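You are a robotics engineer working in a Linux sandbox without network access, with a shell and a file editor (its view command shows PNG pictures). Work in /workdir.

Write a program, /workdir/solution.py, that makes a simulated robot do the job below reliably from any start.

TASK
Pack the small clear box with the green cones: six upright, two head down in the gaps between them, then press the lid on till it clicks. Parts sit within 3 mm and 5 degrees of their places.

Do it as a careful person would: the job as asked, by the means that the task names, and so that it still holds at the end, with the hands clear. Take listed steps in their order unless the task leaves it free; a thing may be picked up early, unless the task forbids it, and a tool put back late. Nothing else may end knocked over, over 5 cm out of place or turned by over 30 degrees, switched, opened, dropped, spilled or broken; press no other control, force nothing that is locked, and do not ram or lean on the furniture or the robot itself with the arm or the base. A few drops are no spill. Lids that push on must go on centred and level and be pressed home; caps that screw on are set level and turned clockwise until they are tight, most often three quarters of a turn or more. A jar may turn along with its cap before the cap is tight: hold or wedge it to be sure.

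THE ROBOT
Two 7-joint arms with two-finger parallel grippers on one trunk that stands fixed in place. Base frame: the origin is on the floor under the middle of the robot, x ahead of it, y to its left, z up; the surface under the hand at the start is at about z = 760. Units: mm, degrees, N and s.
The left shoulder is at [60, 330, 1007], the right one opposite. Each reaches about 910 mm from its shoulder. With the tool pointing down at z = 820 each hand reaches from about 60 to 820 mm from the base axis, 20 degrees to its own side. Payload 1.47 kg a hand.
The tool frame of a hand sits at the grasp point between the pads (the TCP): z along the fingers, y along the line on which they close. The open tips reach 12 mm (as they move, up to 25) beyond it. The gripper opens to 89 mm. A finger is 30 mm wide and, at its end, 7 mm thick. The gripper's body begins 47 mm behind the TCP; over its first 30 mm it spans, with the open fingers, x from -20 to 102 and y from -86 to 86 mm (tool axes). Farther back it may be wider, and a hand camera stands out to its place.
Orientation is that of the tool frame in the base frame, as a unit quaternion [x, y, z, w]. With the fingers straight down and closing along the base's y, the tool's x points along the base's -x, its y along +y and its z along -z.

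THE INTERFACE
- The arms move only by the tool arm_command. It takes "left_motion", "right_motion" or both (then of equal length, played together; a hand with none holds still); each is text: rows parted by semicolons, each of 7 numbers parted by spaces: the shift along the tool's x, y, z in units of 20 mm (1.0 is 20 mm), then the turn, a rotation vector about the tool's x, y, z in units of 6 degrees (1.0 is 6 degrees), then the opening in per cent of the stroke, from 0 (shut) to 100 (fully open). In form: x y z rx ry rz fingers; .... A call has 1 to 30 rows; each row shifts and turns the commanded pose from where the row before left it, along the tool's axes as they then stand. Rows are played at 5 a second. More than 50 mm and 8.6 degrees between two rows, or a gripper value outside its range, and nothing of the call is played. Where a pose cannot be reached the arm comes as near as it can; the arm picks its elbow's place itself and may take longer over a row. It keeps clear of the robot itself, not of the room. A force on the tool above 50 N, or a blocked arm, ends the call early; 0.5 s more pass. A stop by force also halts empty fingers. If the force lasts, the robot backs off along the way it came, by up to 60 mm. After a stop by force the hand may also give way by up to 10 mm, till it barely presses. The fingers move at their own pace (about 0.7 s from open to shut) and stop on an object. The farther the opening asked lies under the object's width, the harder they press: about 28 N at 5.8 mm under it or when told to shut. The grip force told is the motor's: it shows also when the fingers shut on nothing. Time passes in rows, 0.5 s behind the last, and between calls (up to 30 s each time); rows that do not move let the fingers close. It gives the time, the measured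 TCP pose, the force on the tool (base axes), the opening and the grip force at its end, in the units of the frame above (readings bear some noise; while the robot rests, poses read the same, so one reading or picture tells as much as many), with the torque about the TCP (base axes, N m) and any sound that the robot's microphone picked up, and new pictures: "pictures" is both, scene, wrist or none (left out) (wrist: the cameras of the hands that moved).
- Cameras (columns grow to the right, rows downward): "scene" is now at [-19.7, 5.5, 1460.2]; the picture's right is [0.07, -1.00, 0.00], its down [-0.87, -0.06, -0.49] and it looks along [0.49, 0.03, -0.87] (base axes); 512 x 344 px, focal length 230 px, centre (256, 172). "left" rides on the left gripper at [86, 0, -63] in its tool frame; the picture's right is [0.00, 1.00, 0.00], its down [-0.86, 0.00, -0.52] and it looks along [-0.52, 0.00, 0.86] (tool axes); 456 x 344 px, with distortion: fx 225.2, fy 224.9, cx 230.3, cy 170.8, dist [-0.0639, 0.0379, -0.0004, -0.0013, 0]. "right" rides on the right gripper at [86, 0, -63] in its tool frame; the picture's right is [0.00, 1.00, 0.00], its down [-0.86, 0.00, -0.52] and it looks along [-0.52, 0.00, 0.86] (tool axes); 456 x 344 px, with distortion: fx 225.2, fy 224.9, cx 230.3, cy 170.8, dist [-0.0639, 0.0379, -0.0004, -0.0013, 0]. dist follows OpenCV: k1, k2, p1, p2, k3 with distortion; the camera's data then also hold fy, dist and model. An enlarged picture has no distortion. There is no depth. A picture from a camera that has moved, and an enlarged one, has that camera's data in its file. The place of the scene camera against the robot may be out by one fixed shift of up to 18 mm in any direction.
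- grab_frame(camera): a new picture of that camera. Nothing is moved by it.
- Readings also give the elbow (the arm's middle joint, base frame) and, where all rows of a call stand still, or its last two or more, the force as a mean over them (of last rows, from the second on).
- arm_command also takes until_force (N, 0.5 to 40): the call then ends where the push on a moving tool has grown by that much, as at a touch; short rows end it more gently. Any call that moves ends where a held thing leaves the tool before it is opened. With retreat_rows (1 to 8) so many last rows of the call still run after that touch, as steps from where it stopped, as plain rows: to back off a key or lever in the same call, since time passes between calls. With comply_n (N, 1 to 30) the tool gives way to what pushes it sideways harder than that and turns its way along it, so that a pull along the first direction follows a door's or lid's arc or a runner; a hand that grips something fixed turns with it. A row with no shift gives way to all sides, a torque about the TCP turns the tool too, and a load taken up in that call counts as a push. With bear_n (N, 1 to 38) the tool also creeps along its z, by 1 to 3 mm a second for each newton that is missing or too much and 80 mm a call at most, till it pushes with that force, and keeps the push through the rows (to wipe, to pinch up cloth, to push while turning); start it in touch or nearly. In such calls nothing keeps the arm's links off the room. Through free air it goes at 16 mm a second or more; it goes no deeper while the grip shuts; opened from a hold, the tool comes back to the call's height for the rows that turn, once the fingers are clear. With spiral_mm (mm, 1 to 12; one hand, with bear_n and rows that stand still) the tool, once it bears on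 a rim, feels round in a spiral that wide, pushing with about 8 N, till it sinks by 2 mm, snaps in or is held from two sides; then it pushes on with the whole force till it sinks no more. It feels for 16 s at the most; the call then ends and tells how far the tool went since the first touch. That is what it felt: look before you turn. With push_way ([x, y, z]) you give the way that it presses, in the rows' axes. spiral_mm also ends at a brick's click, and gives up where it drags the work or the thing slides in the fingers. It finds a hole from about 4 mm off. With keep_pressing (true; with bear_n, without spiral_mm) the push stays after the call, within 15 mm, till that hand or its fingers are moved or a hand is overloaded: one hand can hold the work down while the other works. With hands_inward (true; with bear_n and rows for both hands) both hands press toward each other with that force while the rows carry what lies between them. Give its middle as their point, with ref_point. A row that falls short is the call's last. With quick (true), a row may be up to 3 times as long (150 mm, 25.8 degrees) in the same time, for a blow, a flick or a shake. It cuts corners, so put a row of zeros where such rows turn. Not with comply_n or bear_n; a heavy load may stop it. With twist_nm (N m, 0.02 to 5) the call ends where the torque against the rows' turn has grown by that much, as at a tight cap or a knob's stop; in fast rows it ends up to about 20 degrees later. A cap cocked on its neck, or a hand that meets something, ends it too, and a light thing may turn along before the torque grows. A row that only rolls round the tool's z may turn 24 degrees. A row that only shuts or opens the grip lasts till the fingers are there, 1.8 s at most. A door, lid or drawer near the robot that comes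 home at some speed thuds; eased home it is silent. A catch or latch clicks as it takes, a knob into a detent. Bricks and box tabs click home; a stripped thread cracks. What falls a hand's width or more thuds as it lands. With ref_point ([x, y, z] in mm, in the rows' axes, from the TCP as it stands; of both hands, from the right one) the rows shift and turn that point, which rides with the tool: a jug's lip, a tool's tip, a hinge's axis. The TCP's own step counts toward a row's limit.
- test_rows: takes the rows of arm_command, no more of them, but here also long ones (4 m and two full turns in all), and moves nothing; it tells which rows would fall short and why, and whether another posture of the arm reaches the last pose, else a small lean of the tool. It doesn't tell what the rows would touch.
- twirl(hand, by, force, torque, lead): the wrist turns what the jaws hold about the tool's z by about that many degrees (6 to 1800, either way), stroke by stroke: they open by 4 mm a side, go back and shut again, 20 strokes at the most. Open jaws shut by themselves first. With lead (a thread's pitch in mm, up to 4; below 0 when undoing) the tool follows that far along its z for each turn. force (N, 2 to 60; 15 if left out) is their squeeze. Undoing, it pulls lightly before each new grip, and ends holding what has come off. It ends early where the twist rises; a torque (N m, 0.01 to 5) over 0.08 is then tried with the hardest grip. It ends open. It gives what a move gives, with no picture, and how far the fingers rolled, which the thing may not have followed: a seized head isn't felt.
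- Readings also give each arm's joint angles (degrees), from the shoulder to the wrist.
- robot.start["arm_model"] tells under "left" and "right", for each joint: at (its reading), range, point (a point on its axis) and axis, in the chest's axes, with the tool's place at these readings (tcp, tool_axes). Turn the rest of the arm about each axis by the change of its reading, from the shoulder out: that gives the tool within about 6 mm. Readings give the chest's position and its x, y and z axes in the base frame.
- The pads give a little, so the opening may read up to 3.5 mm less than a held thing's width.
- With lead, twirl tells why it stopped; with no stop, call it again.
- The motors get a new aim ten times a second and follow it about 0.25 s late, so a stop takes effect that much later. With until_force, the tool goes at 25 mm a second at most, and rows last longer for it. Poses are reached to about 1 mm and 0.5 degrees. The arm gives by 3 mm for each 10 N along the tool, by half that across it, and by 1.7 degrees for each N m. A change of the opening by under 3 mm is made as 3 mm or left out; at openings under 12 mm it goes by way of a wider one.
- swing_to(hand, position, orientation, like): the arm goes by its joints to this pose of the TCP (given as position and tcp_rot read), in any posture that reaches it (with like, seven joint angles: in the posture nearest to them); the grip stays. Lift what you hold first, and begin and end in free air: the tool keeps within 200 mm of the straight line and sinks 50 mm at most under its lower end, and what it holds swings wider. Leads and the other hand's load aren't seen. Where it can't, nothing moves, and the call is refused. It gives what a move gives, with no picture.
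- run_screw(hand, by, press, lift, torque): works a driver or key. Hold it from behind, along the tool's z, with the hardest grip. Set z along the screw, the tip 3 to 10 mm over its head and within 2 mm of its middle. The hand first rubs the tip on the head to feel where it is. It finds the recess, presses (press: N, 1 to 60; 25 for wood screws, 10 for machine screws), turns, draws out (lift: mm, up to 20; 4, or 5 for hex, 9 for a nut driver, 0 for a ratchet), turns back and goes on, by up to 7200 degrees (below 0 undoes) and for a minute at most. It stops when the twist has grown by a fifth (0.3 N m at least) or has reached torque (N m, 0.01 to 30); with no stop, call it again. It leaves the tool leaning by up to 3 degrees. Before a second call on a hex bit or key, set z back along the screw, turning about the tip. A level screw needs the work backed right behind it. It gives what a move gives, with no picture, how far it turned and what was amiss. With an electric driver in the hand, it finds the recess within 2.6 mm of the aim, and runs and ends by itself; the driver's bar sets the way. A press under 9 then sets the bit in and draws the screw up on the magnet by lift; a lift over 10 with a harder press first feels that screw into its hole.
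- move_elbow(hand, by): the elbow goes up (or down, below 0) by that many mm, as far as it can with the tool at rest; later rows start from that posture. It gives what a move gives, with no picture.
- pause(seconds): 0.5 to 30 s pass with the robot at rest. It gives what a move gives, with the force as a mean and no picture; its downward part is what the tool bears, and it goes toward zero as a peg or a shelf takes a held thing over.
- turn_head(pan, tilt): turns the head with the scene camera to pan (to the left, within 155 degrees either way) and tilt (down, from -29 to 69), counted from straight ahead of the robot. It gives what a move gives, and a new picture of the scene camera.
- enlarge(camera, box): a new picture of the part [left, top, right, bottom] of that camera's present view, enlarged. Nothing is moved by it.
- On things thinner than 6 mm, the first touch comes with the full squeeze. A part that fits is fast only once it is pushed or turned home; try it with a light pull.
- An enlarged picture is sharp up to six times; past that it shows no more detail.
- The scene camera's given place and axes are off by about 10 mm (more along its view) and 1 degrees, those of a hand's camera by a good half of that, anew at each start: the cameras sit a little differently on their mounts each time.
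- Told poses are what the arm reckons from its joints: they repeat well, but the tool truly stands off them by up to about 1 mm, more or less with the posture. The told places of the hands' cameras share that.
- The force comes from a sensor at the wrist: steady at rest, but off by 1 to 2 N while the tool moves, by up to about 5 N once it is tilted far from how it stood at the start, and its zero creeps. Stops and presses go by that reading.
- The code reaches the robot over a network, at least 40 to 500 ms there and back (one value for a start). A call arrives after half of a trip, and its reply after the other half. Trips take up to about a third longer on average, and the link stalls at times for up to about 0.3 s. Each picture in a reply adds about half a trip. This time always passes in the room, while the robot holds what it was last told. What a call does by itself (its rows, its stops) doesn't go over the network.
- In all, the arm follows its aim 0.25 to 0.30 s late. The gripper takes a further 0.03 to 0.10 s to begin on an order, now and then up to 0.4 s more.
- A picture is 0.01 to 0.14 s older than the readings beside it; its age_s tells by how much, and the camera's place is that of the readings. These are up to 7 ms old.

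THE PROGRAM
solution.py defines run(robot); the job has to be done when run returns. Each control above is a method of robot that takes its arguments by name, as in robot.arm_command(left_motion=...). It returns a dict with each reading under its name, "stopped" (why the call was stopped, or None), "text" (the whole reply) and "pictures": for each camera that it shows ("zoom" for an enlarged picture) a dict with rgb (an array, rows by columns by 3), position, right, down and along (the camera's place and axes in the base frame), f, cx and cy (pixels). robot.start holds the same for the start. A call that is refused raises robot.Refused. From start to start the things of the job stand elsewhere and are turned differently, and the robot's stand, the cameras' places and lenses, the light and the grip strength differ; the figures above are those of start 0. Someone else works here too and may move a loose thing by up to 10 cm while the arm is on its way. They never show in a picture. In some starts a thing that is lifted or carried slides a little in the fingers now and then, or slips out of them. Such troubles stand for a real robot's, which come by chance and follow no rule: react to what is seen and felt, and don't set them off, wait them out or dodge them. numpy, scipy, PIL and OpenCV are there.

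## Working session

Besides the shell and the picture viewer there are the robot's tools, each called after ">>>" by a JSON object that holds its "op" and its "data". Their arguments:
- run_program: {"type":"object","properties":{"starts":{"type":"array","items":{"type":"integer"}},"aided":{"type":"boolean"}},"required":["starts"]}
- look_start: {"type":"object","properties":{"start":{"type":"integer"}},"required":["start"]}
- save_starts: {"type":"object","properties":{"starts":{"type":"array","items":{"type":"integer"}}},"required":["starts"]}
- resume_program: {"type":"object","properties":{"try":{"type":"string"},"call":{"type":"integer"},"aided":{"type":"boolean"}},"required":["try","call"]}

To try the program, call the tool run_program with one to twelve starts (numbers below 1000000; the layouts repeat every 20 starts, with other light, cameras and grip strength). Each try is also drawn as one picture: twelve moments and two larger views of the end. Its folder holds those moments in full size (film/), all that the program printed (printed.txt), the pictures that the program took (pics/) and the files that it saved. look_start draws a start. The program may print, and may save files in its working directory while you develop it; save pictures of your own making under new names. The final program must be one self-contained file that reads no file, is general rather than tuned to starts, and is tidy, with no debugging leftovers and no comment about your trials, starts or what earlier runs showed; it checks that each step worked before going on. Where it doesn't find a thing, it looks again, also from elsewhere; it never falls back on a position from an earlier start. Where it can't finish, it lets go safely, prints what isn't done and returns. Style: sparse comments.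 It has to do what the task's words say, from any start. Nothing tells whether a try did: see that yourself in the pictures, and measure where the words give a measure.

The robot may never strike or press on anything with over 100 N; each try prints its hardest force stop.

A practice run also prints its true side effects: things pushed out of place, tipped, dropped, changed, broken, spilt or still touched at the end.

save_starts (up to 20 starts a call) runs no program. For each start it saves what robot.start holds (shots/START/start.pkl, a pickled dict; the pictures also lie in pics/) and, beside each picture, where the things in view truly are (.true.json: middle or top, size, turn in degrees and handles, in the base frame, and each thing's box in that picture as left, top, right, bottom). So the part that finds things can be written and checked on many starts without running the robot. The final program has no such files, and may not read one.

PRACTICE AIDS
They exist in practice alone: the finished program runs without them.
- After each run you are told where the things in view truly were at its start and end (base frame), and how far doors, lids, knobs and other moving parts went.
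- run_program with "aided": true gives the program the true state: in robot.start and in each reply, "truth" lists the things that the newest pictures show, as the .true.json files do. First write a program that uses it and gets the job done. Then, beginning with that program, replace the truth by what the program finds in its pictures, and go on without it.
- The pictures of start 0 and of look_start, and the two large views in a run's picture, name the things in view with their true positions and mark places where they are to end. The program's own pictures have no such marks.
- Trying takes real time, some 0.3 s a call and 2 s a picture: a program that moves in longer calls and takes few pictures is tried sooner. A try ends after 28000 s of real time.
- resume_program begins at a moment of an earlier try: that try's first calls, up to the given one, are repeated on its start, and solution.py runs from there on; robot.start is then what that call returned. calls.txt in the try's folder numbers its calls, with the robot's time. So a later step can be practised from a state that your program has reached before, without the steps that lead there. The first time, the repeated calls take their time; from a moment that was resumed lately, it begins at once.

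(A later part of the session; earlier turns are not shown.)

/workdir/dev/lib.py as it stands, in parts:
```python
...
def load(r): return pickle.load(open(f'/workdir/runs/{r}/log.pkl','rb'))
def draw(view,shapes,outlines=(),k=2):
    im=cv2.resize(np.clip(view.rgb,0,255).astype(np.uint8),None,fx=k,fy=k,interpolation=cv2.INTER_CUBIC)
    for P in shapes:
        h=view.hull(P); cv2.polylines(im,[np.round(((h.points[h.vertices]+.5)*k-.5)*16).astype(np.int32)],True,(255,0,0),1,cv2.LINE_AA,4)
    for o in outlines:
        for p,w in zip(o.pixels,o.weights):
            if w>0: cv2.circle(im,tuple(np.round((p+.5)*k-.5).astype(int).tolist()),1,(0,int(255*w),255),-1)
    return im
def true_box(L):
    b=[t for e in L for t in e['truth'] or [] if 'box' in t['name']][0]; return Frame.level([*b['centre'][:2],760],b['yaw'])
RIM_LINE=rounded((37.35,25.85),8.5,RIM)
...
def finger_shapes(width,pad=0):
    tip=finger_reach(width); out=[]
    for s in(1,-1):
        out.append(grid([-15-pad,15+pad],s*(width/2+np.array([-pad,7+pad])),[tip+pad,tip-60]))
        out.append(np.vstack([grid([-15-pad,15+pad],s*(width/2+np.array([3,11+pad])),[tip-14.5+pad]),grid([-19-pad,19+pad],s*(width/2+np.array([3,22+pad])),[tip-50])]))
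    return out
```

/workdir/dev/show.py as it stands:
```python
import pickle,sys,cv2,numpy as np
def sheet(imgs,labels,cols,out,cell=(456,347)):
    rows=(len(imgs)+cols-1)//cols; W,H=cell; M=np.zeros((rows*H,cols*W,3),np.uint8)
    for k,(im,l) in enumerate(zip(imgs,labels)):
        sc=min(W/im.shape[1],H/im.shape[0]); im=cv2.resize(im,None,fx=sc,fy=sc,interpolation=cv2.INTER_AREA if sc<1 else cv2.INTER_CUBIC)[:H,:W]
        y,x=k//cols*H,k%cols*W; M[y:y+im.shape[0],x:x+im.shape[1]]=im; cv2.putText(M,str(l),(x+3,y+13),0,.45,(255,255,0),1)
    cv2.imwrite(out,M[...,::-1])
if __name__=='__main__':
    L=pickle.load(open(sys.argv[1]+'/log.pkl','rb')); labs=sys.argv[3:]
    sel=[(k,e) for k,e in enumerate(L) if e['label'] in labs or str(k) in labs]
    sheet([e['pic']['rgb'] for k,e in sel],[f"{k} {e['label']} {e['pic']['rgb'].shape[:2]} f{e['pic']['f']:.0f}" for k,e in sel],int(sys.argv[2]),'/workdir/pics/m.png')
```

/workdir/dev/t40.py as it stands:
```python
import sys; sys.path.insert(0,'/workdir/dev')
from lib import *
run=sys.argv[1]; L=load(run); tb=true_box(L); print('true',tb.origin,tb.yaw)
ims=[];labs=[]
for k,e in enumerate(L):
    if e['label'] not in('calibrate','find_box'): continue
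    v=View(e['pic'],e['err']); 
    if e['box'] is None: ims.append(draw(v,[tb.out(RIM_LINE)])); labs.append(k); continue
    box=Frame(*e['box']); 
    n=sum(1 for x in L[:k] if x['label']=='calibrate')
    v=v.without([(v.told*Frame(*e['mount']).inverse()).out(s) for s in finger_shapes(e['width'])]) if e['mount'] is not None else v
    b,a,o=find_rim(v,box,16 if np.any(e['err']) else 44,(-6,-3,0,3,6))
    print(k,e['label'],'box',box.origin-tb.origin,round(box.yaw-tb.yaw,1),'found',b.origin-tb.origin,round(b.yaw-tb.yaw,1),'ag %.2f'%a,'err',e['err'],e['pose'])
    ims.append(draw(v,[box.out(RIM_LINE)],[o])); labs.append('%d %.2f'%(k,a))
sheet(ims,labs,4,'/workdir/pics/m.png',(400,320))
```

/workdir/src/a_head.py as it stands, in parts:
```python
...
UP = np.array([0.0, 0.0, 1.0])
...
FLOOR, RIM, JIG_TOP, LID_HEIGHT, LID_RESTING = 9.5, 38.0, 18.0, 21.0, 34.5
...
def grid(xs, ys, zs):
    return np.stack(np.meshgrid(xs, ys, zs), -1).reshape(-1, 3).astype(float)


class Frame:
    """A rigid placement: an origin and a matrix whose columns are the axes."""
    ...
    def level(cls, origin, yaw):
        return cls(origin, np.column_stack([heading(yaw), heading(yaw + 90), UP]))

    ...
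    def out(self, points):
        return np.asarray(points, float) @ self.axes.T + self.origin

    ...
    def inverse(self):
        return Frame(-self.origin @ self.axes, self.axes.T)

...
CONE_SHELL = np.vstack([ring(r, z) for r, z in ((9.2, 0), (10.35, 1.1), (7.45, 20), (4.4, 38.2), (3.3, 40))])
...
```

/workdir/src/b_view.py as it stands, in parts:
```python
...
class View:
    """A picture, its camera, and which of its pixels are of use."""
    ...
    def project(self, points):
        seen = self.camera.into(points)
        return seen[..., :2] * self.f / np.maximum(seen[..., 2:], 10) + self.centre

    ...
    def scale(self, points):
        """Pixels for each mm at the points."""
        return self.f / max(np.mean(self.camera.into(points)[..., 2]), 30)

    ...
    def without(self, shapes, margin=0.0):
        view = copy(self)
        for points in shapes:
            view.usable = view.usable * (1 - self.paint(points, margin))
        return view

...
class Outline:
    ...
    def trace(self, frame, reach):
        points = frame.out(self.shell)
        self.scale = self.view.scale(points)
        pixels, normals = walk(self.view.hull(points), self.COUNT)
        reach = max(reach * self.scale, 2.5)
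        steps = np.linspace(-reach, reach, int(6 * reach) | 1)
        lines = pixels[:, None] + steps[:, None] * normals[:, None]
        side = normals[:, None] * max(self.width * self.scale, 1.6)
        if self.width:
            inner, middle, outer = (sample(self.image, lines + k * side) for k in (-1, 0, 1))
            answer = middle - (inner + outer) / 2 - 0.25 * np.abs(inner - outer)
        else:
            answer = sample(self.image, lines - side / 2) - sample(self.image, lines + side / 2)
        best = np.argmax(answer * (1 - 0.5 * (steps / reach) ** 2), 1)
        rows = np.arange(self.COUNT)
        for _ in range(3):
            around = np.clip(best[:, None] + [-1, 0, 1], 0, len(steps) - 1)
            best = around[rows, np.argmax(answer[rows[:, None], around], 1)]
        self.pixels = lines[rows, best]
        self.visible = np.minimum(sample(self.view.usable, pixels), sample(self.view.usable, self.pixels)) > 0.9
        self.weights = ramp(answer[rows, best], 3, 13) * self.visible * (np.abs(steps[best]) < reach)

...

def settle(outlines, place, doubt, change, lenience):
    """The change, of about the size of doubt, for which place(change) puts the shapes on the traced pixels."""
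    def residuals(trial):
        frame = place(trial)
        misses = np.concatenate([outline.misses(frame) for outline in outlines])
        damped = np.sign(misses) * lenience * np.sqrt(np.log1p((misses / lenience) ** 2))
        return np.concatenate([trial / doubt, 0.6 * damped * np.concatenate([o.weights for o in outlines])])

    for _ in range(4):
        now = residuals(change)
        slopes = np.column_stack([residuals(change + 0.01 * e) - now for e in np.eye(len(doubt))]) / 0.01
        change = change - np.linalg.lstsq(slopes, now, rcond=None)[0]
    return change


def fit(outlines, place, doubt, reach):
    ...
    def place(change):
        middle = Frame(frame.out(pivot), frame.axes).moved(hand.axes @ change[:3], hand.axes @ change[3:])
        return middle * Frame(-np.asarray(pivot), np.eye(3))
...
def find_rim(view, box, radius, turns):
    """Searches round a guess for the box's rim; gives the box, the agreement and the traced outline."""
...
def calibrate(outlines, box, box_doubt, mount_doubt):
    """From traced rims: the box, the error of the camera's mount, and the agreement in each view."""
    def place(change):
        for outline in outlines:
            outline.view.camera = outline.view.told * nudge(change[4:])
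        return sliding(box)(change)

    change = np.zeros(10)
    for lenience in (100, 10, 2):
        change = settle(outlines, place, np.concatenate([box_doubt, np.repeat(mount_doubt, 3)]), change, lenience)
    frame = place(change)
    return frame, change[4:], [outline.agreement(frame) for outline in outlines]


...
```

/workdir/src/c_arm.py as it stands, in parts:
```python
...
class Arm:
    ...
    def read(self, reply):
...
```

View /workdir/pics/m.png

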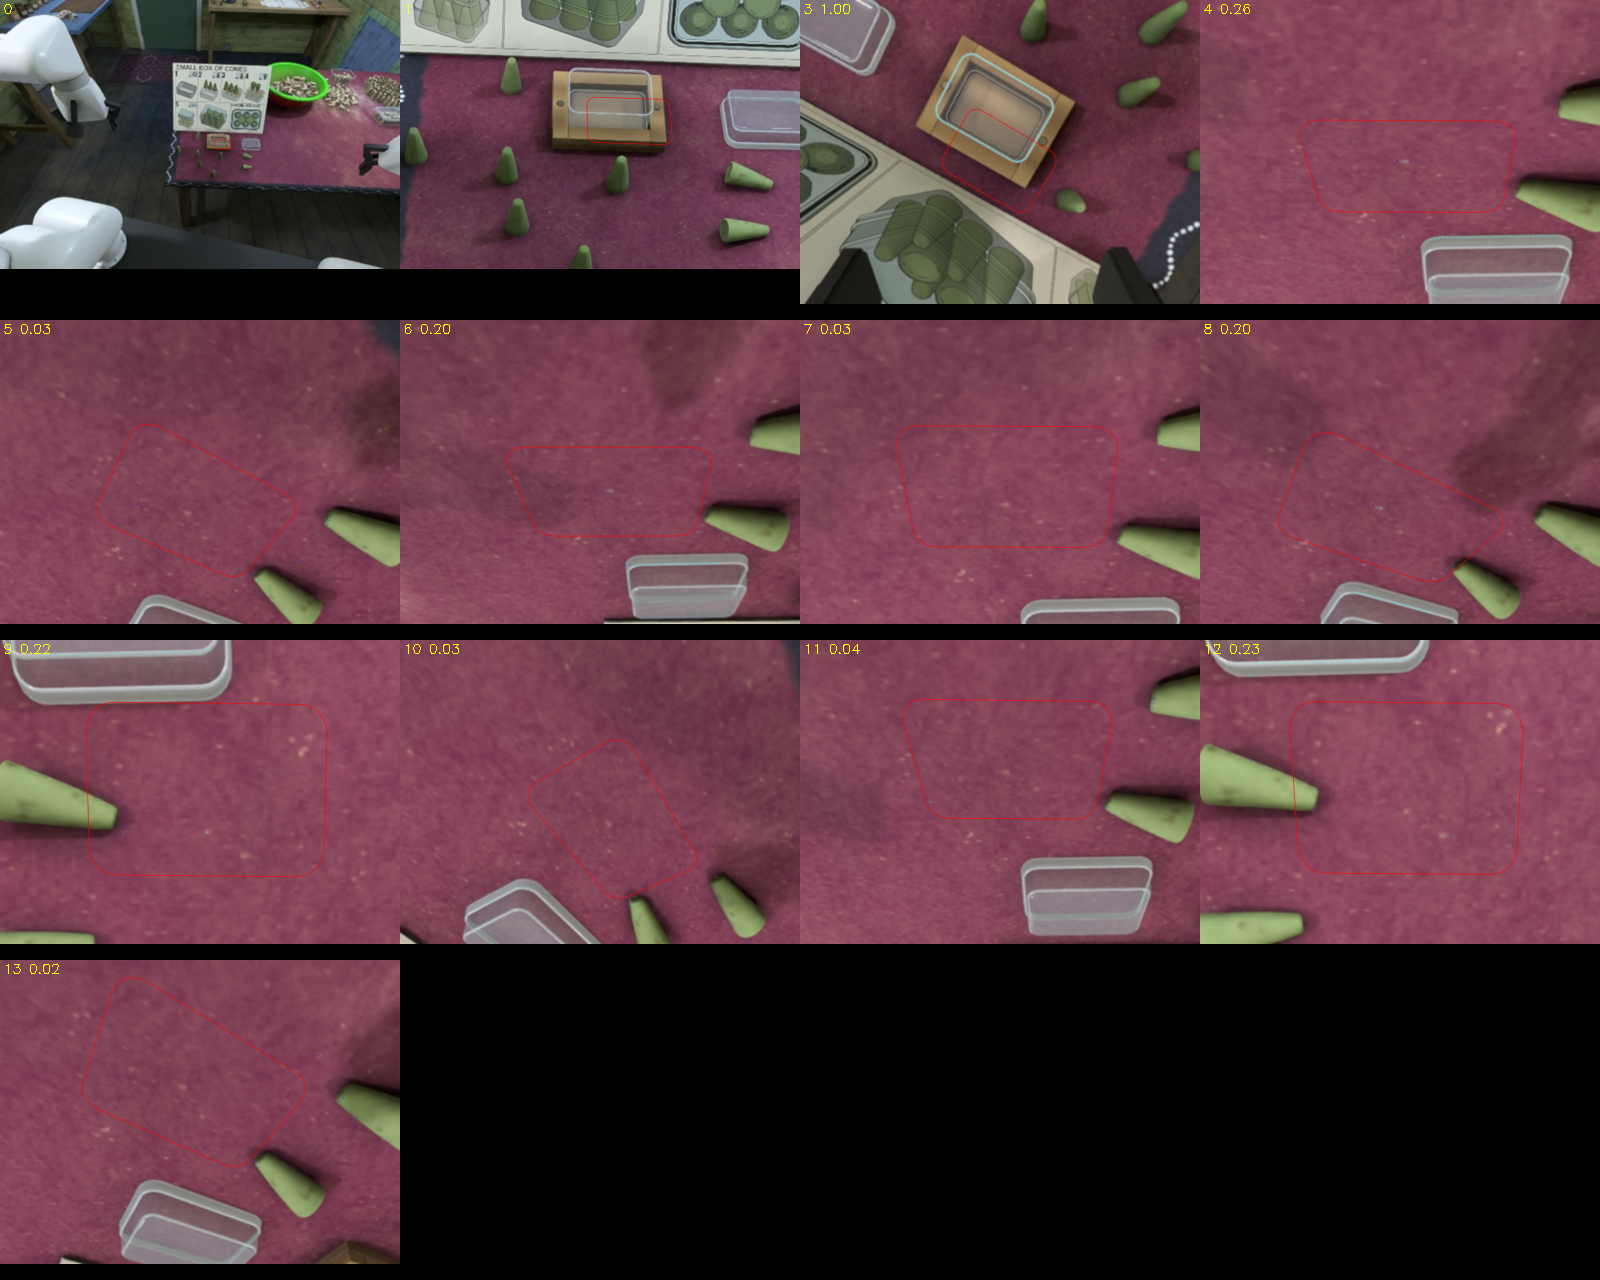

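```bash
cd /workdir && python dev/t40.py 014_start6 && cat runs/014_start11/printed.txt | cut -c1-160 | head -70
```

```text
true [667.  14. 760.] -101.0
3 calibrate box [ 32.64 -22.56   0.  ] 0.8 found [-3.6  -3.04  0.  ] -0.3 ag 1.00 err [0. 0. 0. 0. 0. 0.] [682.1   40.8  904.2  109.92 -25.32  -0.12]
4 calibrate box [-218.62   64.37   -0.24] 6.7 found [-198.56   57.07   -0.24] 19.7 ag 0.13 err [-18.67 -13.15 -18.96   0.87  -1.18  -0.04] [392.9   89.2  900.6   -9.93  30.04  -0.19]
5 calibrate box [-218.62   64.37   -0.24] 6.7 found [-215.76   80.3    -0.24] 3.2 ag 0.03 err [-18.67 -13.15 -18.96   0.87  -1.18  -0.04] [395.    59.4  900.9   20.23  29.98  -0.29]
6 calibrate box [-218.62   64.37   -0.24] 6.7 found [-210.38   80.16   -0.24] 1.7 ag 0.17 err [-18.67 -13.15 -18.96   0.87  -1.18  -0.04] [421.6   69.5  912.4   20.13  14.91  -0.2 ]
7 calibrate box [-218.62   64.37   -0.24] 6.7 found [-212.64   79.75   -0.24] -0.8 ag 0.10 err [-18.67 -13.15 -18.96   0.87  -1.18  -0.04] [440.6   76.3  866.1   19.91  30.02   0.03]
8 calibrate box [-218.62   64.37   -0.24] 6.7 found [-196.82   62.53   -0.24] 0.1 ag 0.10 err [-18.67 -13.15 -18.96   0.87  -1.18  -0.04] [440.8   79.8  866.8  -10.16  30.01   0.23]
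9 calibrate box [-218.62   64.37   -0.24] 6.7 found [-211.99   67.38   -0.24] 5.2 ag 0.23 err [-18.67 -13.15 -18.96   0.87  -1.18  -0.04] [361.4   93.   864.6  169.76 -24.94  -0.03]
10 calibrate box [-218.62   64.37   -0.24] 6.7 found [-220.83   72.85   -0.24] 2.3 ag 0.15 err [-18.67 -13.15 -18.96   0.87  -1.18  -0.04] [444.1   77.3  907.9   19.88  29.89   0.06]
11 calibrate box [-218.62   64.37   -0.24] 6.7 found [-204.33   53.84   -0.24] 4.2 ag 0.22 err [-18.67 -13.15 -18.96   0.87  -1.18  -0.04] [381.   135.2  864.7  139.81 -24.82   0.27]
12 calibrate box [-218.62   64.37   -0.24] 6.7 found [-231.71   67.67   -0.24] 6.1 ag 0.12 err [-18.67 -13.15 -18.96   0.87  -1.18  -0.04] [444.5   79.2  908.8  -10.25  30.02   0.14]
13 calibrate box [-218.62   64.37   -0.24] 6.7 found [-233.14   61.13   -0.24] -0.6 ag 0.18 err [-18.67 -13.15 -18.96   0.87  -1.18  -0.04] [420.1   84.1  911.5  -10.19  15.24  -0.03]
14 calibrate box [-218.62   64.37   -0.24] 6.7 found [-204.76   65.5    -0.24] 2.0 ag 0.24 err [-18.67 -13.15 -18.96   0.87  -1.18  -0.04] [374.4   90.8  878.4  169.48 -15.13   0.11]
15 calibrate box [-218.62   64.37   -0.24] 6.7 found [-234.43   60.2    -0.24] -1.4 ag 0.07 err [-18.67 -13.15 -18.96   0.87  -1.18  -0.04] [390.4  127.1  878.9  139.87 -15.16  -0.03]
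16 calibrate box [-218.62   64.37   -0.24] 6.7 found [-219.97   68.13   -0.24] 4.3 ag 0.22 err [-18.67 -13.15 -18.96   0.87  -1.18  -0.04] [365.2   47.9  864.4  199.37 -25.03  -0.42]
Trouble: a cone could not be seen from close by
[65 106s] load w10.8 moved [ 0.2 -0.3  0.1] lean 0.3 ag 0.77 truth-est [-0.1  0.3 -0.8] tilt 1 est 1
[67 108s] load w10.8 moved [-0.2 -0.  -0. ] lean 0.3 ag 0.61 truth-est [ 0.8  0.2 -1.2] tilt 1 est 1
[70 113s] put False [ 0.3 -0.3  0.4  0.3 -0.2 -0.1] pose left [32.4 -0.9]
[75 118s] packed [-22.3  11.2] off nominal [ 0.8 -0.5] ag 0.70 cover 0.88
[84 130s] load w10.8 moved [ 0.  -0.1  0.2] lean 1.0 ag 0.92 truth-est [-0.5  0.2 -1. ] tilt 0 est 1
[86 133s] load w10.8 moved [0.1 0.2 0. ] lean -0.4 ag 0.65 truth-est [-0.8  0.1 -1.6] tilt 1 est 1
[89 138s] put False [-0.2 -0.4 -0.6  0.1 -0.1 -0.2] pose left [122.2  -0.7]
[94 143s] packed [-22.3  11.2] off nominal [ 1.  -0.5] ag 0.41 cover 0.87
[94 143s] packed [ 0.  11.2] off nominal [ 0.2 -0.1] ag 0.61 cover 0.89
[103 154s] load w10.5 moved [0.3 0.2 0.1] lean -0.1 ag 0.63 truth-est [-0.  -0.2 -0.7] tilt 1 est 0
[105 157s] load w10.5 moved [-0.5 -0.1 -0.4] lean -1.8 ag 0.61 truth-est [ 0.  -0.2  0.5] tilt 1 est 2
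[108 162s] put True [1.  0.1 1.  0.3 0.2 0. ] pose left [122.4  -8. ]
[113 168s] packed [-22.3  11.2] off nominal [ 0.9 -0.5] ag 0.38 cover 0.87
[113 168s] packed [ 0.  11.2] off nominal [ 0.5 -0.5] ag 0.35 cover 0.88
[113 168s] packed [22.3 11.2] off nominal [ 0.3 -0.2] ag 0.61 cover 0.91
[122 180s] load w11.2 moved [0.2 0.1 0.3] lean 0.6 ag 0.90 truth-est [-0.3  0.8 -1.2] tilt 0 est 1
[124 182s] load w11.2 moved [0.  0.  0.2] lean 0.6 ag 0.88 truth-est [-0.6  0.5 -1.5] tilt 1 est 1
[127 188s] put True [ 0.9 -0.5  3.2 -0.  -0.3 -0.4] pose left [122.1  -1.4]
[130 190s] load w11.2 moved [-0.1  0.   0.1] lean 0.1 ag 0.88 truth-est [ 0.1  0.  -1.1] tilt 1 est 0
[133 196s] put True [ 0.5 -0.7  3.4 -0.   0.1 -0. ] pose left [122.1  -1. ]
[136 198s] load w11.2 moved [-0.   0.   0.1] lean -0.1 ag 0.89 truth-est [ 0.   0.9 -0.9] tilt 1 est 0
[139 203s] put False [-0.6 -0.2 -0.6 -0.   0.  -0. ] pose left [122.1  -1. ]
[144 208s] packed [-22.3  11.2] off nominal [0.9 0.7] ag 0.38 cover 0.87
[144 208s] packed [ 0.  11.2] off nominal [ 0.5 -0.5] ag 0.28 cover 0.88
[144 208s] packed [22.3 11.2] off nominal [ 0.3 -0.2] ag 0.53 cover 0.91
[144 208s] packed [-22.3 -11.2] off nominal [ 2.7 -0.1] ag 0.57 cover 0.89
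[153 220s] load w10.5 moved [ 0.2 -0.2  0.1] lean -0.0 ag 0.81 truth-est [-0.7  0.8 -0.5] tilt 1 est 0
[155 223s] load w10.5 moved [-0.  0.  0.] lean 0.0 ag 0.69 truth-est [-0.3  0.9  0.2] tilt 1 est 0
[158 228s] put False [-0.2  0.4 -0.5 -0.1  0.1  0.1] pose left [122.    0.1]
[163 233s] packed [-22.3  11.2] off nominal [0.9 0.8] ag 0.41 cover 0.88
[163 233s] packed [ 0.  11.2] off nominal [0.7 0.4] ag 0.28 cover 0.89
[163 233s] packed [22.3 11.2] off nominal [ 0.3 -0.3] ag 0.54 cover 0.91
[163 233s] packed [-22.3 -11.2] off nominal [ 0.2 -1.3] ag 0.34 cover 0.88
[163 233s] packed [  0.  -11.2] off nominal [-1.7 -0.7] ag 0.45 cover 0.87
[172 245s] load w10.8 moved [-0.  -0.2 -0. ] lean 0.1 ag 0.74 truth-est [-0.5 -0.  -0.1] tilt 1 est 0
[174 249s] load w10.8 moved [0.3 0.1 0.3] lean 1.0 ag 0.61 truth-est [-0.3  0.3  0.3] tilt 1 est 1
[177 254s] put False [ 0.5 -0.1  0.4  0.  -0.  -0.2] pose left [122.1  -1.1]
[182 259s] packed [-22.3  11.2] off nominal [0.9 0.7] ag 0.43 cover 0.87
[182 259s] packed [ 0.  11.2] off nominal [0.5 0.4] ag 0.26 cover 0.89
[182 259s] packed [22.3 11.2] off nominal [0.4 1.2] ag 0.44 cover 0.90
[182 259s] packed [-22.3 -11.2] off nominal [-0.  -1.4] ag 0.41 cover 0.90
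[182 259s] packed [  0.  -11.2] off nominal [-1.9 -0.7] ag 0.28 cover 0.88
[182 259s] packed [ 22.3 -11.2] off nominal [-0.   0.4] ag 0.52 cover 0.90
Trouble: no way to take a cone
[187 264s] packed [-22.3  11.2] off nominal [1.  0.8] ag 0.42 cover 0.87
[187 264s] packed [ 0.  11.2] off nominal [0.6 0.5] ag 0.29 cover 0.88
[187 264s] packed [22.3 11.2] off nominal [0.4 1.2] ag 0.42 cover 0.90
[187 264s] packed [-22.3 -11.2] off nominal [-0.1 -1.3] ag 0.40 cover 0.89
[187 264s] packed [  0.  -11.2] off nominal [-1.9 -0.6] ag 0.23 cover 0.87
[187 264s] packed [ 22.3 -11.2] off nominal [0.  0.3] ag 0.53 cover 0.90
Trouble: no way to take a cone
Trouble: no way to take a cone
Trouble: no way to take a cone
Trouble: no way to take a cone
errors [-17.8  28.3 -12.8   1.7   1.7   0.1] [array([ 4.8, -5.6,  4.7,  0.6, -0.3, -0.3]), array([0., 0., 0., 0., 0., 0.])] gap 103.0 real 342s
```

View /workdir/pics/m.png

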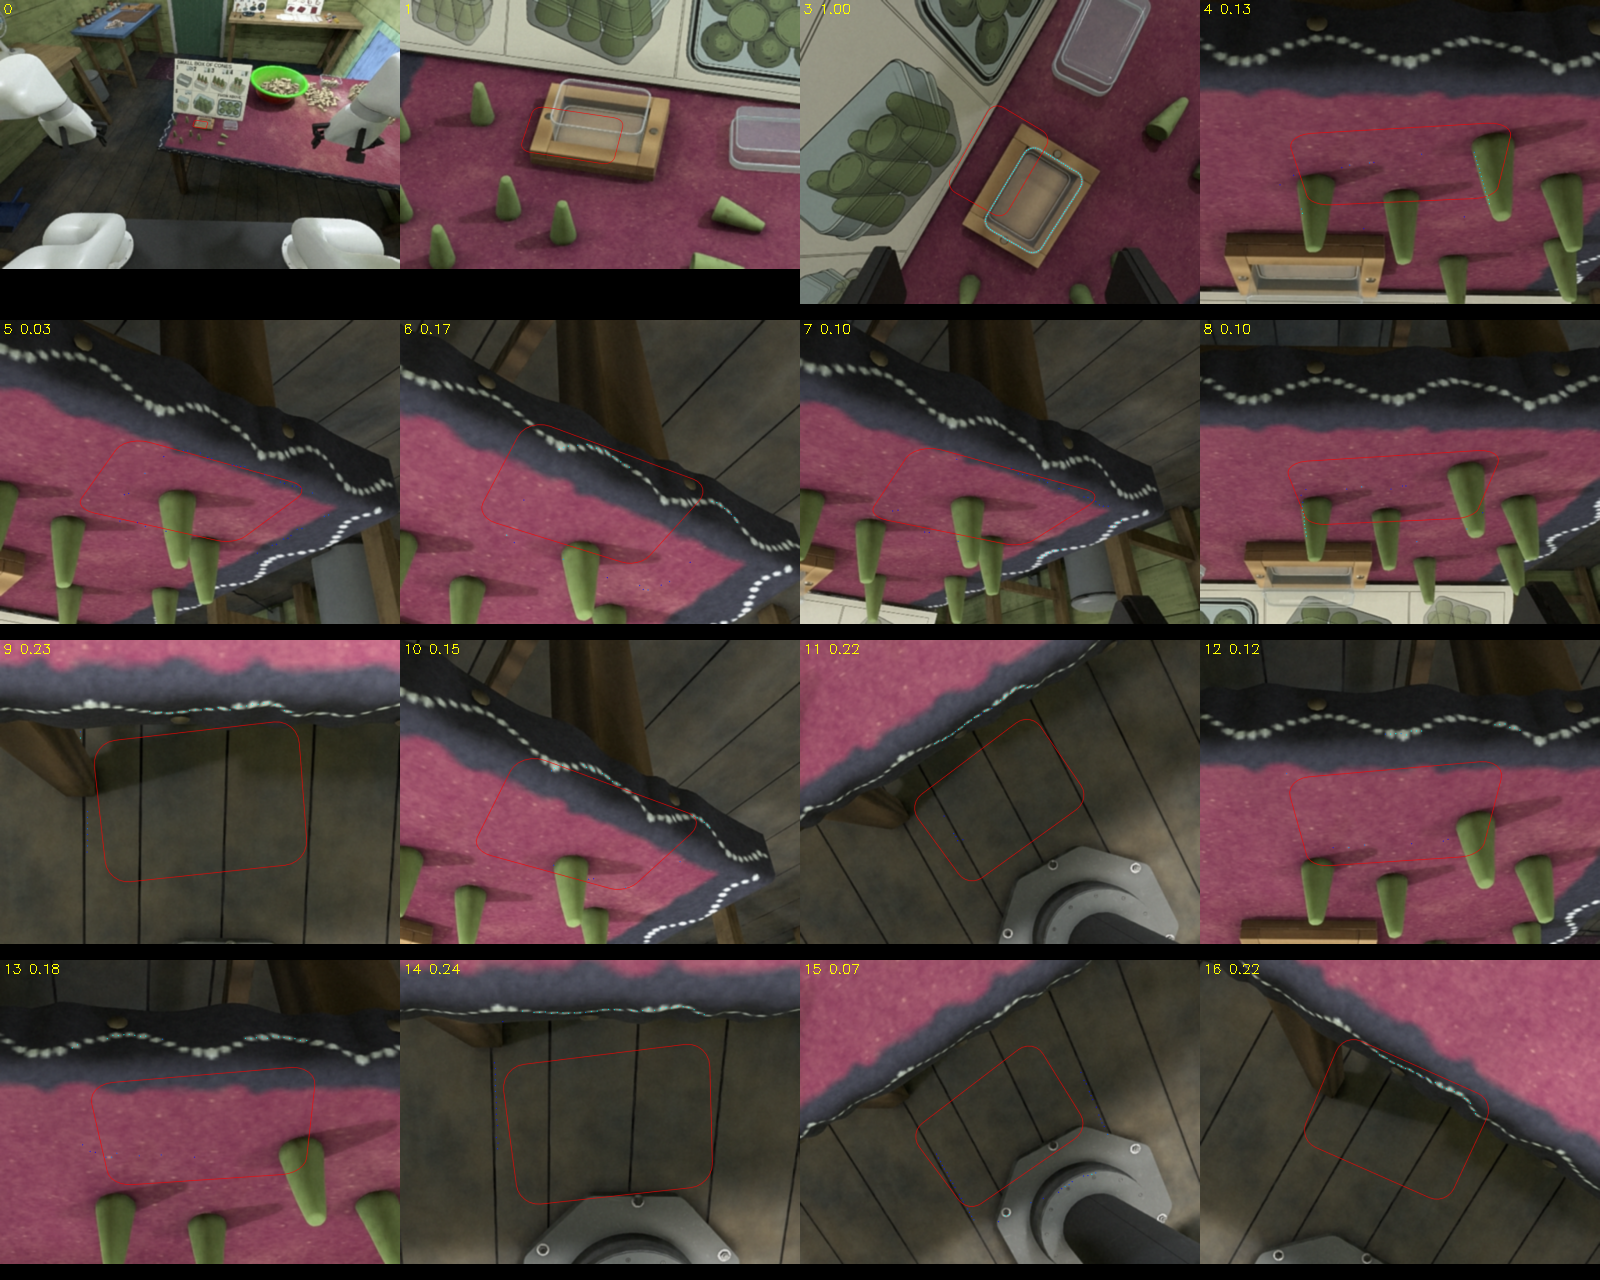

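```bash
cd /workdir && sed -n 180,215p runs/014_start11/calls.txt | tr '\n' ';' ; cat > dev/t41.py <<'E'
import sys; sys.path.insert(0,'/workdir/dev')
from lib import *
run=sys.argv[1]; L=load(run); tb=true_box(L); print('true',tb.origin,tb.yaw)
sel=[k for k,e in enumerate(L) if e['label'] in sys.argv[2:] or str(k) in sys.argv[2:]]
ims=[];labs=[]
for k in sel[:12]:
    e=L[k]; v=View(e['pic'],e['err']); box=Frame(*e['box'])
    sh=[Frame(*c).out(CONE_SHELL) for c in L[min(k+1,len(L)-1)]['loose']]+[box.out(RIM_LINE),box.out(grid([-130,130],[L[-1]['gap'],L[-1]['gap']+.5],[0]))]
    ims.append(draw(v,sh)); labs.append('%d %s'%(k,e['label']))
sheet(ims,labs,3,'/workdir/pics/m.png',(520,400))
print([(k,e['label']) for k,e in enumerate(L)][:40])
E
python dev/t41.py 014_start11 measure_leaflet take_cone
```

```text
180 256.9 s test_rows;181 259.2 s arm_command;182 259.3 s enlarge;183 261.1 s arm_command;184 262.2 s arm_command;185 262.3 s test_rows;186 263.9 s arm_command;187 264.1 s enlarge;188 270.1 s arm_command;189 271.0 s swing_to;190 271.1 s enlarge;191 272.5 s enlarge;192 273.2 s enlarge;193 274.0 s enlarge;194 274.4 s enlarge;195 275.0 s enlarge;196 276.2 s enlarge;197 277.7 s enlarge;198 278.4 s enlarge;199 279.1 s enlarge;200 279.6 s enlarge;201 280.2 s enlarge;202 281.3 s enlarge;203 282.7 s enlarge;204 283.5 s enlarge;205 284.3 s enlarge;206 284.7 s enlarge;207 285.3 s enlarge;208 286.4 s enlarge;209 287.8 s enlarge;210 288.5 s enlarge;211 289.2 s enlarge;212 289.6 s enlarge;213 290.2 s enlarge;true [678.  59. 760.] -58.00000000000001
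[(0, 'find_box'), (1, 'find_box'), (2, 'measure_leaflet'), (3, 'calibrate'), (4, 'calibrate'), (5, 'calibrate'), (6, 'calibrate'), (7, 'calibrate'), (8, 'calibrate'), (9, 'measure_leaflet'), (10, 'survey'), (11, 'survey'), (12, 'survey'), (13, 'survey'), (14, 'survey'), (15, 'survey'), (16, 'take_cone'), (17, 'inspect'), (18, 'survey'), (19, 'survey'), (20, 'survey'), (21, 'survey'), (22, 'survey'), (23, 'survey'), (24, 'take_cone'), (25, 'take_cone'), (26, 'take_cone'), (27, 'take_cone'), (28, 'put_cone'), (29, 'inspect'), (30, 'take_cone'), (31, 'take_cone'), (32, 'put_cone'), (33, 'inspect'), (34, 'take_cone'), (35, 'take_cone'), (36, 'put_cone'), (37, 'inspect'), (38, 'take_cone'), (39, 'take_cone')]
```

View /workdir/pics/m.png

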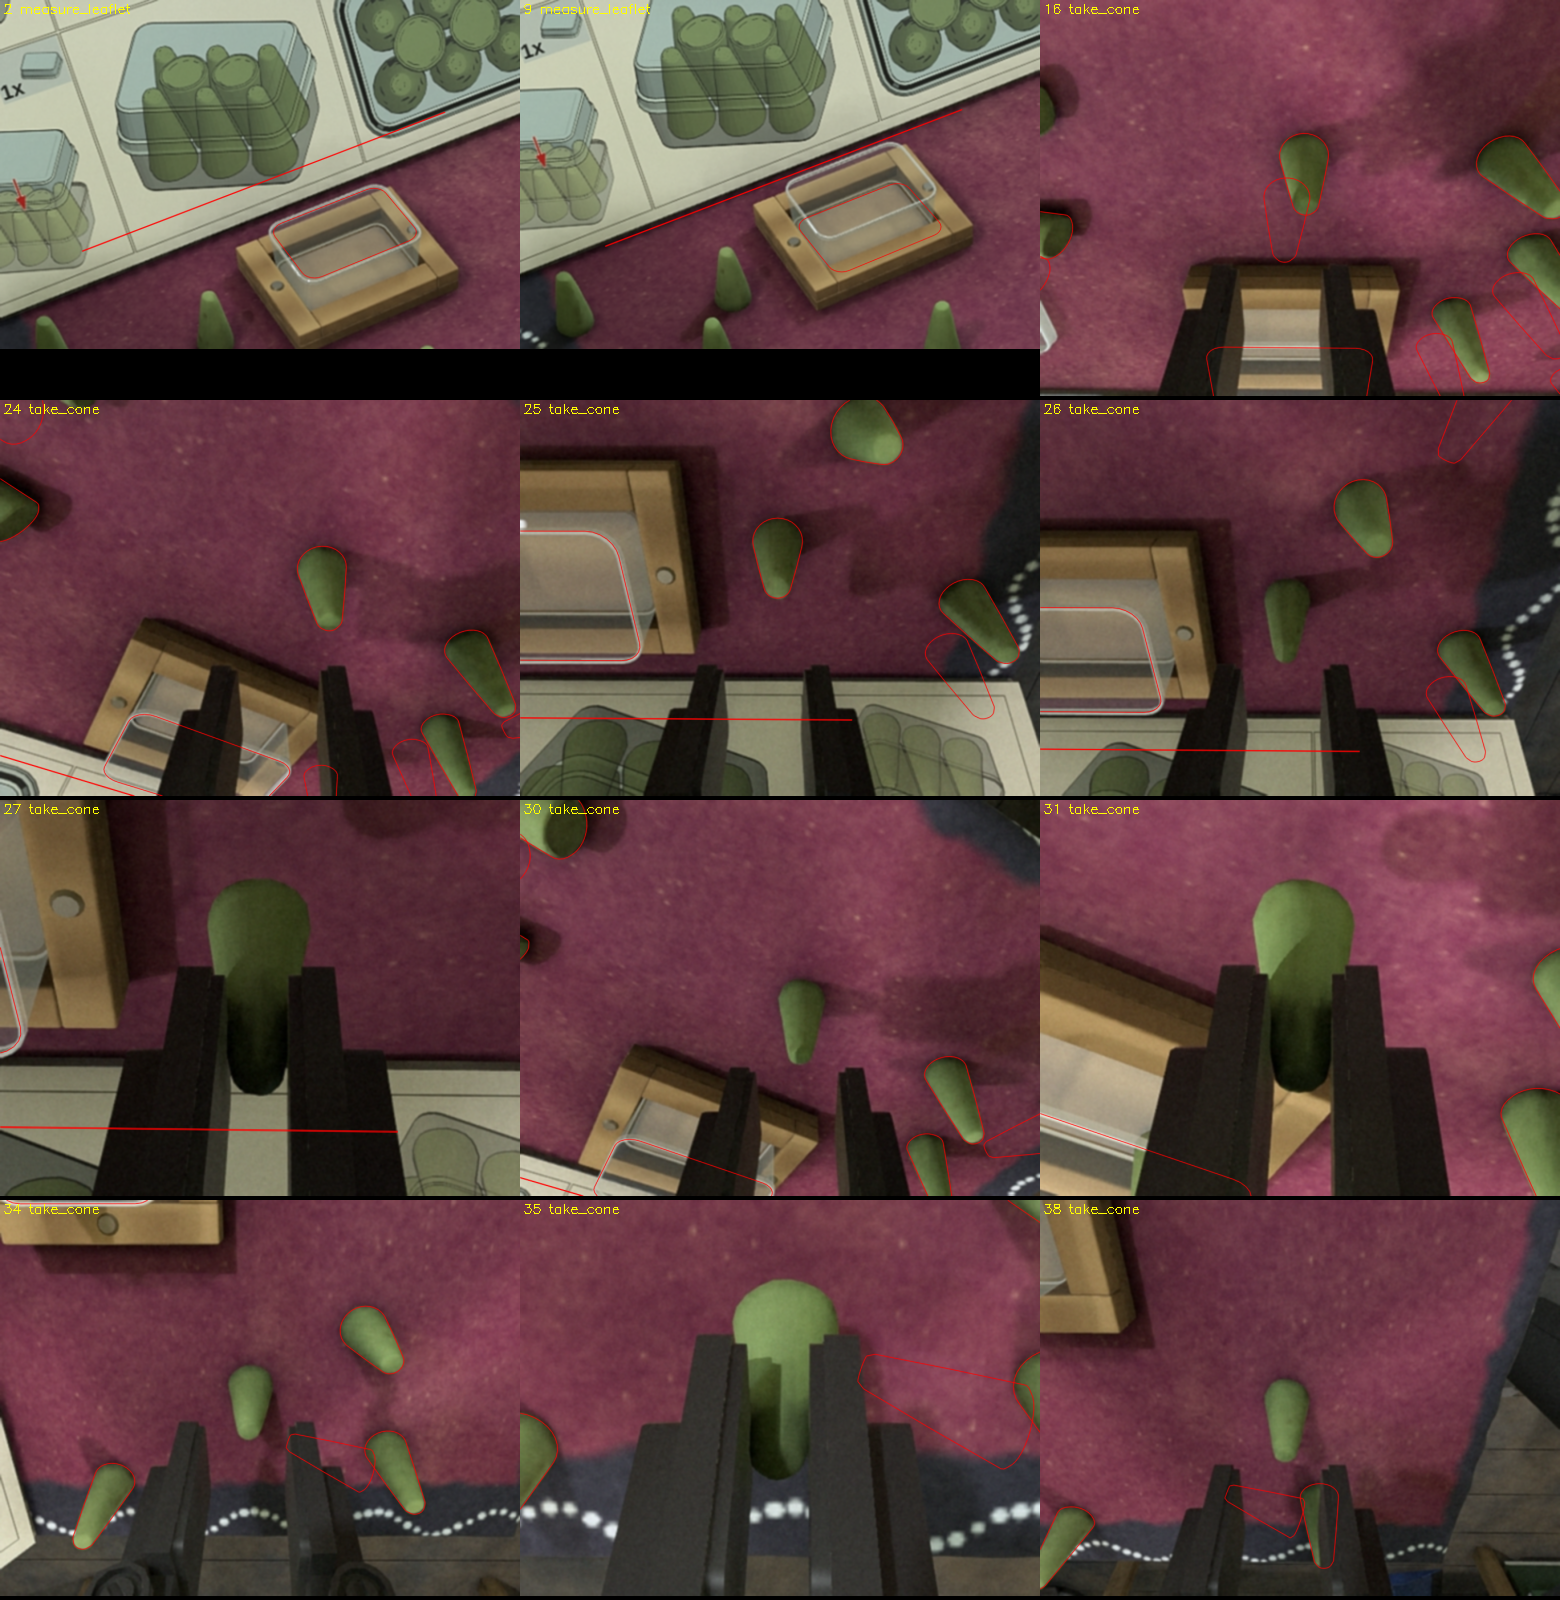

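```bash
cd /workdir && python - <<'E'
import re
p='src/b_view.py'; s=open(p).read()
s=s.replace("""        self.scale = self.view.scale(points)
        pixels, normals""","""        self.scale, self.middle = self.view.scale(points), self.view.project(points.mean(0))
        pixels, normals""")
s=s.replace('''def settle(outlines, place, doubt, change, lenience):''','''def descend(residuals, change):
    for _ in range(4):
        now = residuals(change)
        slopes = np.column_stack([residuals(change + 0.01 * e) - now for e in np.eye(len(change))]) / 0.01
        step = np.linalg.lstsq(slopes, now, rcond=None)[0]
        trials = (change - share * step for share in (1, 0.4, 0.1))
        change = next((trial for trial in trials if np.sum(residuals(trial) ** 2) < now @ now), change)
    return change


def settle(outlines, place, doubt, change, lenience):''')
s=s.replace('''
    for _ in range(4):
        now = residuals(change)
        slopes = np.column_stack([residuals(change + 0.01 * e) - now for e in np.eye(len(doubt))]) / 0.01
        change = change - np.linalg.lstsq(slopes, now, rcond=None)[0]
    return change
''','''
    return descend(residuals, change)
''')
s=s.replace('''    change = np.zeros(10)
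    for lenience in (100, 10, 2):
        change = settle(outlines, place, np.concatenate([box_doubt, np.repeat(mount_doubt, 3)]), change, lenience)
''','''    def off_centre(change):
        middle = place(change).out(UP * RIM)
        return np.concatenate([change / doubt] + [o.view.project(middle) - o.middle for o in outlines])

    doubt = np.concatenate([box_doubt, np.repeat(mount_doubt, 3)])
    change = descend(off_centre, np.zeros(10))
    for lenience in (30, 8, 2):
        change = settle(outlines, place, doubt, change, lenience)
''')
open(p,'w').write(s)
E
cat > dev/t42.py <<'E'
import sys; sys.path.insert(0,'/workdir/dev')
from lib import *
for run in sys.argv[1:]:
    L=load(run); tb=true_box(L)
    e=L[1]; v=View(e['pic']); box0=Frame(*L[2]['box'])
    b,a,so=find_rim(v,box0,10,(-3,0,3))
    outs=[]; box=box0; err=np.zeros(6)
    for k,e in enumerate(L):
        if e['label']!='calibrate': continue
        v=View(e['pic'],err); v=v.without([(v.told*Frame(*e['mount']).inverse()).out(s) for s in finger_shapes(e['width'])])
        b,a,o=find_rim(v,box,16 if outs else 56,(-6,-3,0,3,6))
        if a>.7:
            outs.append(o); box,err,ag=calibrate(outs,Frame.level([*box.origin[:2],760],box.yaw),[20,20,.7,5],[6,.6])
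            if len(outs) in(1,6): print(run,k,box.origin-tb.origin,round(box.yaw-tb.yaw,1),err,np.round(ag,2))
    _,se,ag=calibrate([so],box,[.3,.3,.3,.2],[15,1]); print('   scene',se,ag,'old',L[-1]['err'] if L[-1]['cam']=='scene' else [e['err'] for e in L if e['cam']=='scene'][-1])
E
python dev/t42.py 014_start{1,2,4,6,8,11} 013_start0; ls shots/11; python -c "
import json;print(json.dumps(json.load(open('/workdir/shots/11/pics/000_scene.true.json')))[:1500])"; ls shots/11/pics
```

```text
014_start1 3 [ 6.46  5.4  -0.06] 0.7 [-0.51  1.03 -4.35  0.19 -0.23 -0.06] [1.]
014_start1 8 [ 1.24  0.2  -0.52] 1.4 [-3.61 -4.63 -5.52  0.57  0.15 -0.58] [1.   1.   0.94 0.92 1.   1.  ]
   scene [  2.67   4.68 -13.93  -0.04  -0.19  -0.7 ] [np.float64(1.0)] old [-6.24 13.93 -7.93  0.57  0.36 -0.49]
014_start2 3 [ 3.25  0.55 -0.  ] -0.8 [ 0.29  0.34 -0.28 -0.03 -0.04 -0.  ] [1.]
014_start2 8 [ 0.63  0.18 -0.29] -1.2 [ 3.76 -0.99 -0.08  0.26 -0.76  0.16] [1.   0.98 1.   1.   1.   1.  ]
   scene [ 0.26  2.19 -1.21 -0.1   0.29  0.33] [np.float64(1.0)] old [-19.36  20.42   4.02   1.26   1.68   0.45]
014_start4 3 [ 5.44 -2.87  0.  ] 0.0 [ 0.28  3.06  0.62 -0.15 -0.02  0.  ] [1.]
   scene [ 6.68 14.85 -8.4  -0.51  0.81 -0.42] [np.float64(1.0)] old [0. 0. 0. 0. 0. 0.]
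014_start6 3 [-0.03 -3.98 -0.04] -0.2 [-2.22 -2.11 -3.49  0.02 -0.35 -0.05] [1.]
   scene [-14.85  11.71 -23.46  -0.85  -0.57   0.89] [np.float64(1.0)] old [0. 0. 0. 0. 0. 0.]
014_start8 3 [ 7.54 -2.31 -0.02] 0.0 [-1.71 -0.71 -1.32  0.06 -0.17 -0.01] [1.]
014_start8 8 [ 0.43 -0.01 -0.27] -0.1 [ 2.89  4.69 -0.57  0.5   0.28  0.15] [1.   0.92 1.   1.   1.   1.  ]
   scene [-0.6  12.95  5.89 -0.36 -0.3  -0.43] [np.float64(1.0)] old [-9.97 22.17 11.11  0.23  0.24 -0.38]
014_start11 3 [6.54 8.09 0.07] -0.2 [-2.08  0.2   5.01  0.01 -0.23 -0.03] [1.]
014_start11 8 [ 0.25 -0.26 -0.5 ] 0.0 [ 4.82 -5.66  4.73  0.59 -0.25 -0.32] [1.   0.52 1.   1.   1.   1.  ]
   scene [15.66  9.95 27.55 -0.51 -0.11 -0.16] [np.float64(1.0)] old [-17.77  28.28 -12.75   1.67   1.66   0.09]
013_start0 3 [ 1.27 -3.12  0.  ] 0.3 [ 0.09  1.02  0.34 -0.    0.02 -0.  ] [1.]
013_start0 8 [ 0.64 -0.92 -0.48] 0.3 [-0.08  3.73  1.2   0.59  0.73  0.14] [1.   0.98 1.   1.   1.   1.  ]
   scene [ 2.35 11.37  2.65  0.23  0.14  0.29] [np.float64(1.0)] old [-3.81 25.52  7.48  1.29  0.58  0.29]
pics
start.pkl
{"time_s": 0.0, "things": [{"name": "green incense cone", "centre": [589.0, 10.0, 780.0], "size": [21.0, 21.0, 40.0], "yaw": 93.0, "tilt": 0, "foot_top_z": [760.0, 800.0], "box": [251, 169, 257, 179]}, {"name": "green incense cone", "centre": [546.0, 82.0, 780.0], "size": [21.0, 21.0, 40.0], "yaw": 146.0, "tilt": 0, "foot_top_z": [760.0, 800.0], "box": [230, 178, 235, 188]}, {"name": "green incense cone", "centre": [573.0, 131.0, 780.0], "size": [21.0, 21.0, 40.0], "yaw": -152.0, "tilt": 0, "foot_top_z": [760.0, 800.0], "box": [216, 171, 222, 182]}, {"name": "green incense cone", "centre": [498.0, 126.0, 780.0], "size": [21.0, 21.0, 40.0], "yaw": -162.0, "tilt": 0, "foot_top_z": [760.0, 800.0], "box": [215, 189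, 221, 200]}, {"name": "green incense cone", "centre": [625.0, 129.0, 780.0], "size": [21.0, 21.0, 40.0], "yaw": -88.0, "tilt": 0, "foot_top_z": [760.0, 800.0], "box": [218, 160, 224, 170]}, {"name": "green incense cone", "centre": [604.0, 215.0, 780.0], "size": [21.0, 21.0, 40.0], "yaw": -60.0, "tilt": 0, "foot_top_z": [760.0, 800.0], "box": [194, 164, 200, 174]}, {"name": "green incense cone", "centre": [635.0, -103.0, 767.0], "size": [21.0, 21.0, 40.0], "yaw": 130.0, "tilt": 99, "foot_top_z": [754.0, 781.0], "box": [280, 164, 290, 171]}, {"name": "green incense cone", "centre": [685.0, -83.0, 767.0], "size": [21.0, 21.0, 40.0], "yaw": 110.0, "tilt": 99, "foot_top_z": [754.0, 781.0], "box": [273, 154, 284, 160]}, {"name": "raised clear lid", "centre": [768.0, -93.0, 7
000_left.json
000_left.png
000_left.true.json
000_right.json
000_right.png
000_right.true.json
000_scene.json
000_scene.png
000_scene.true.json
```

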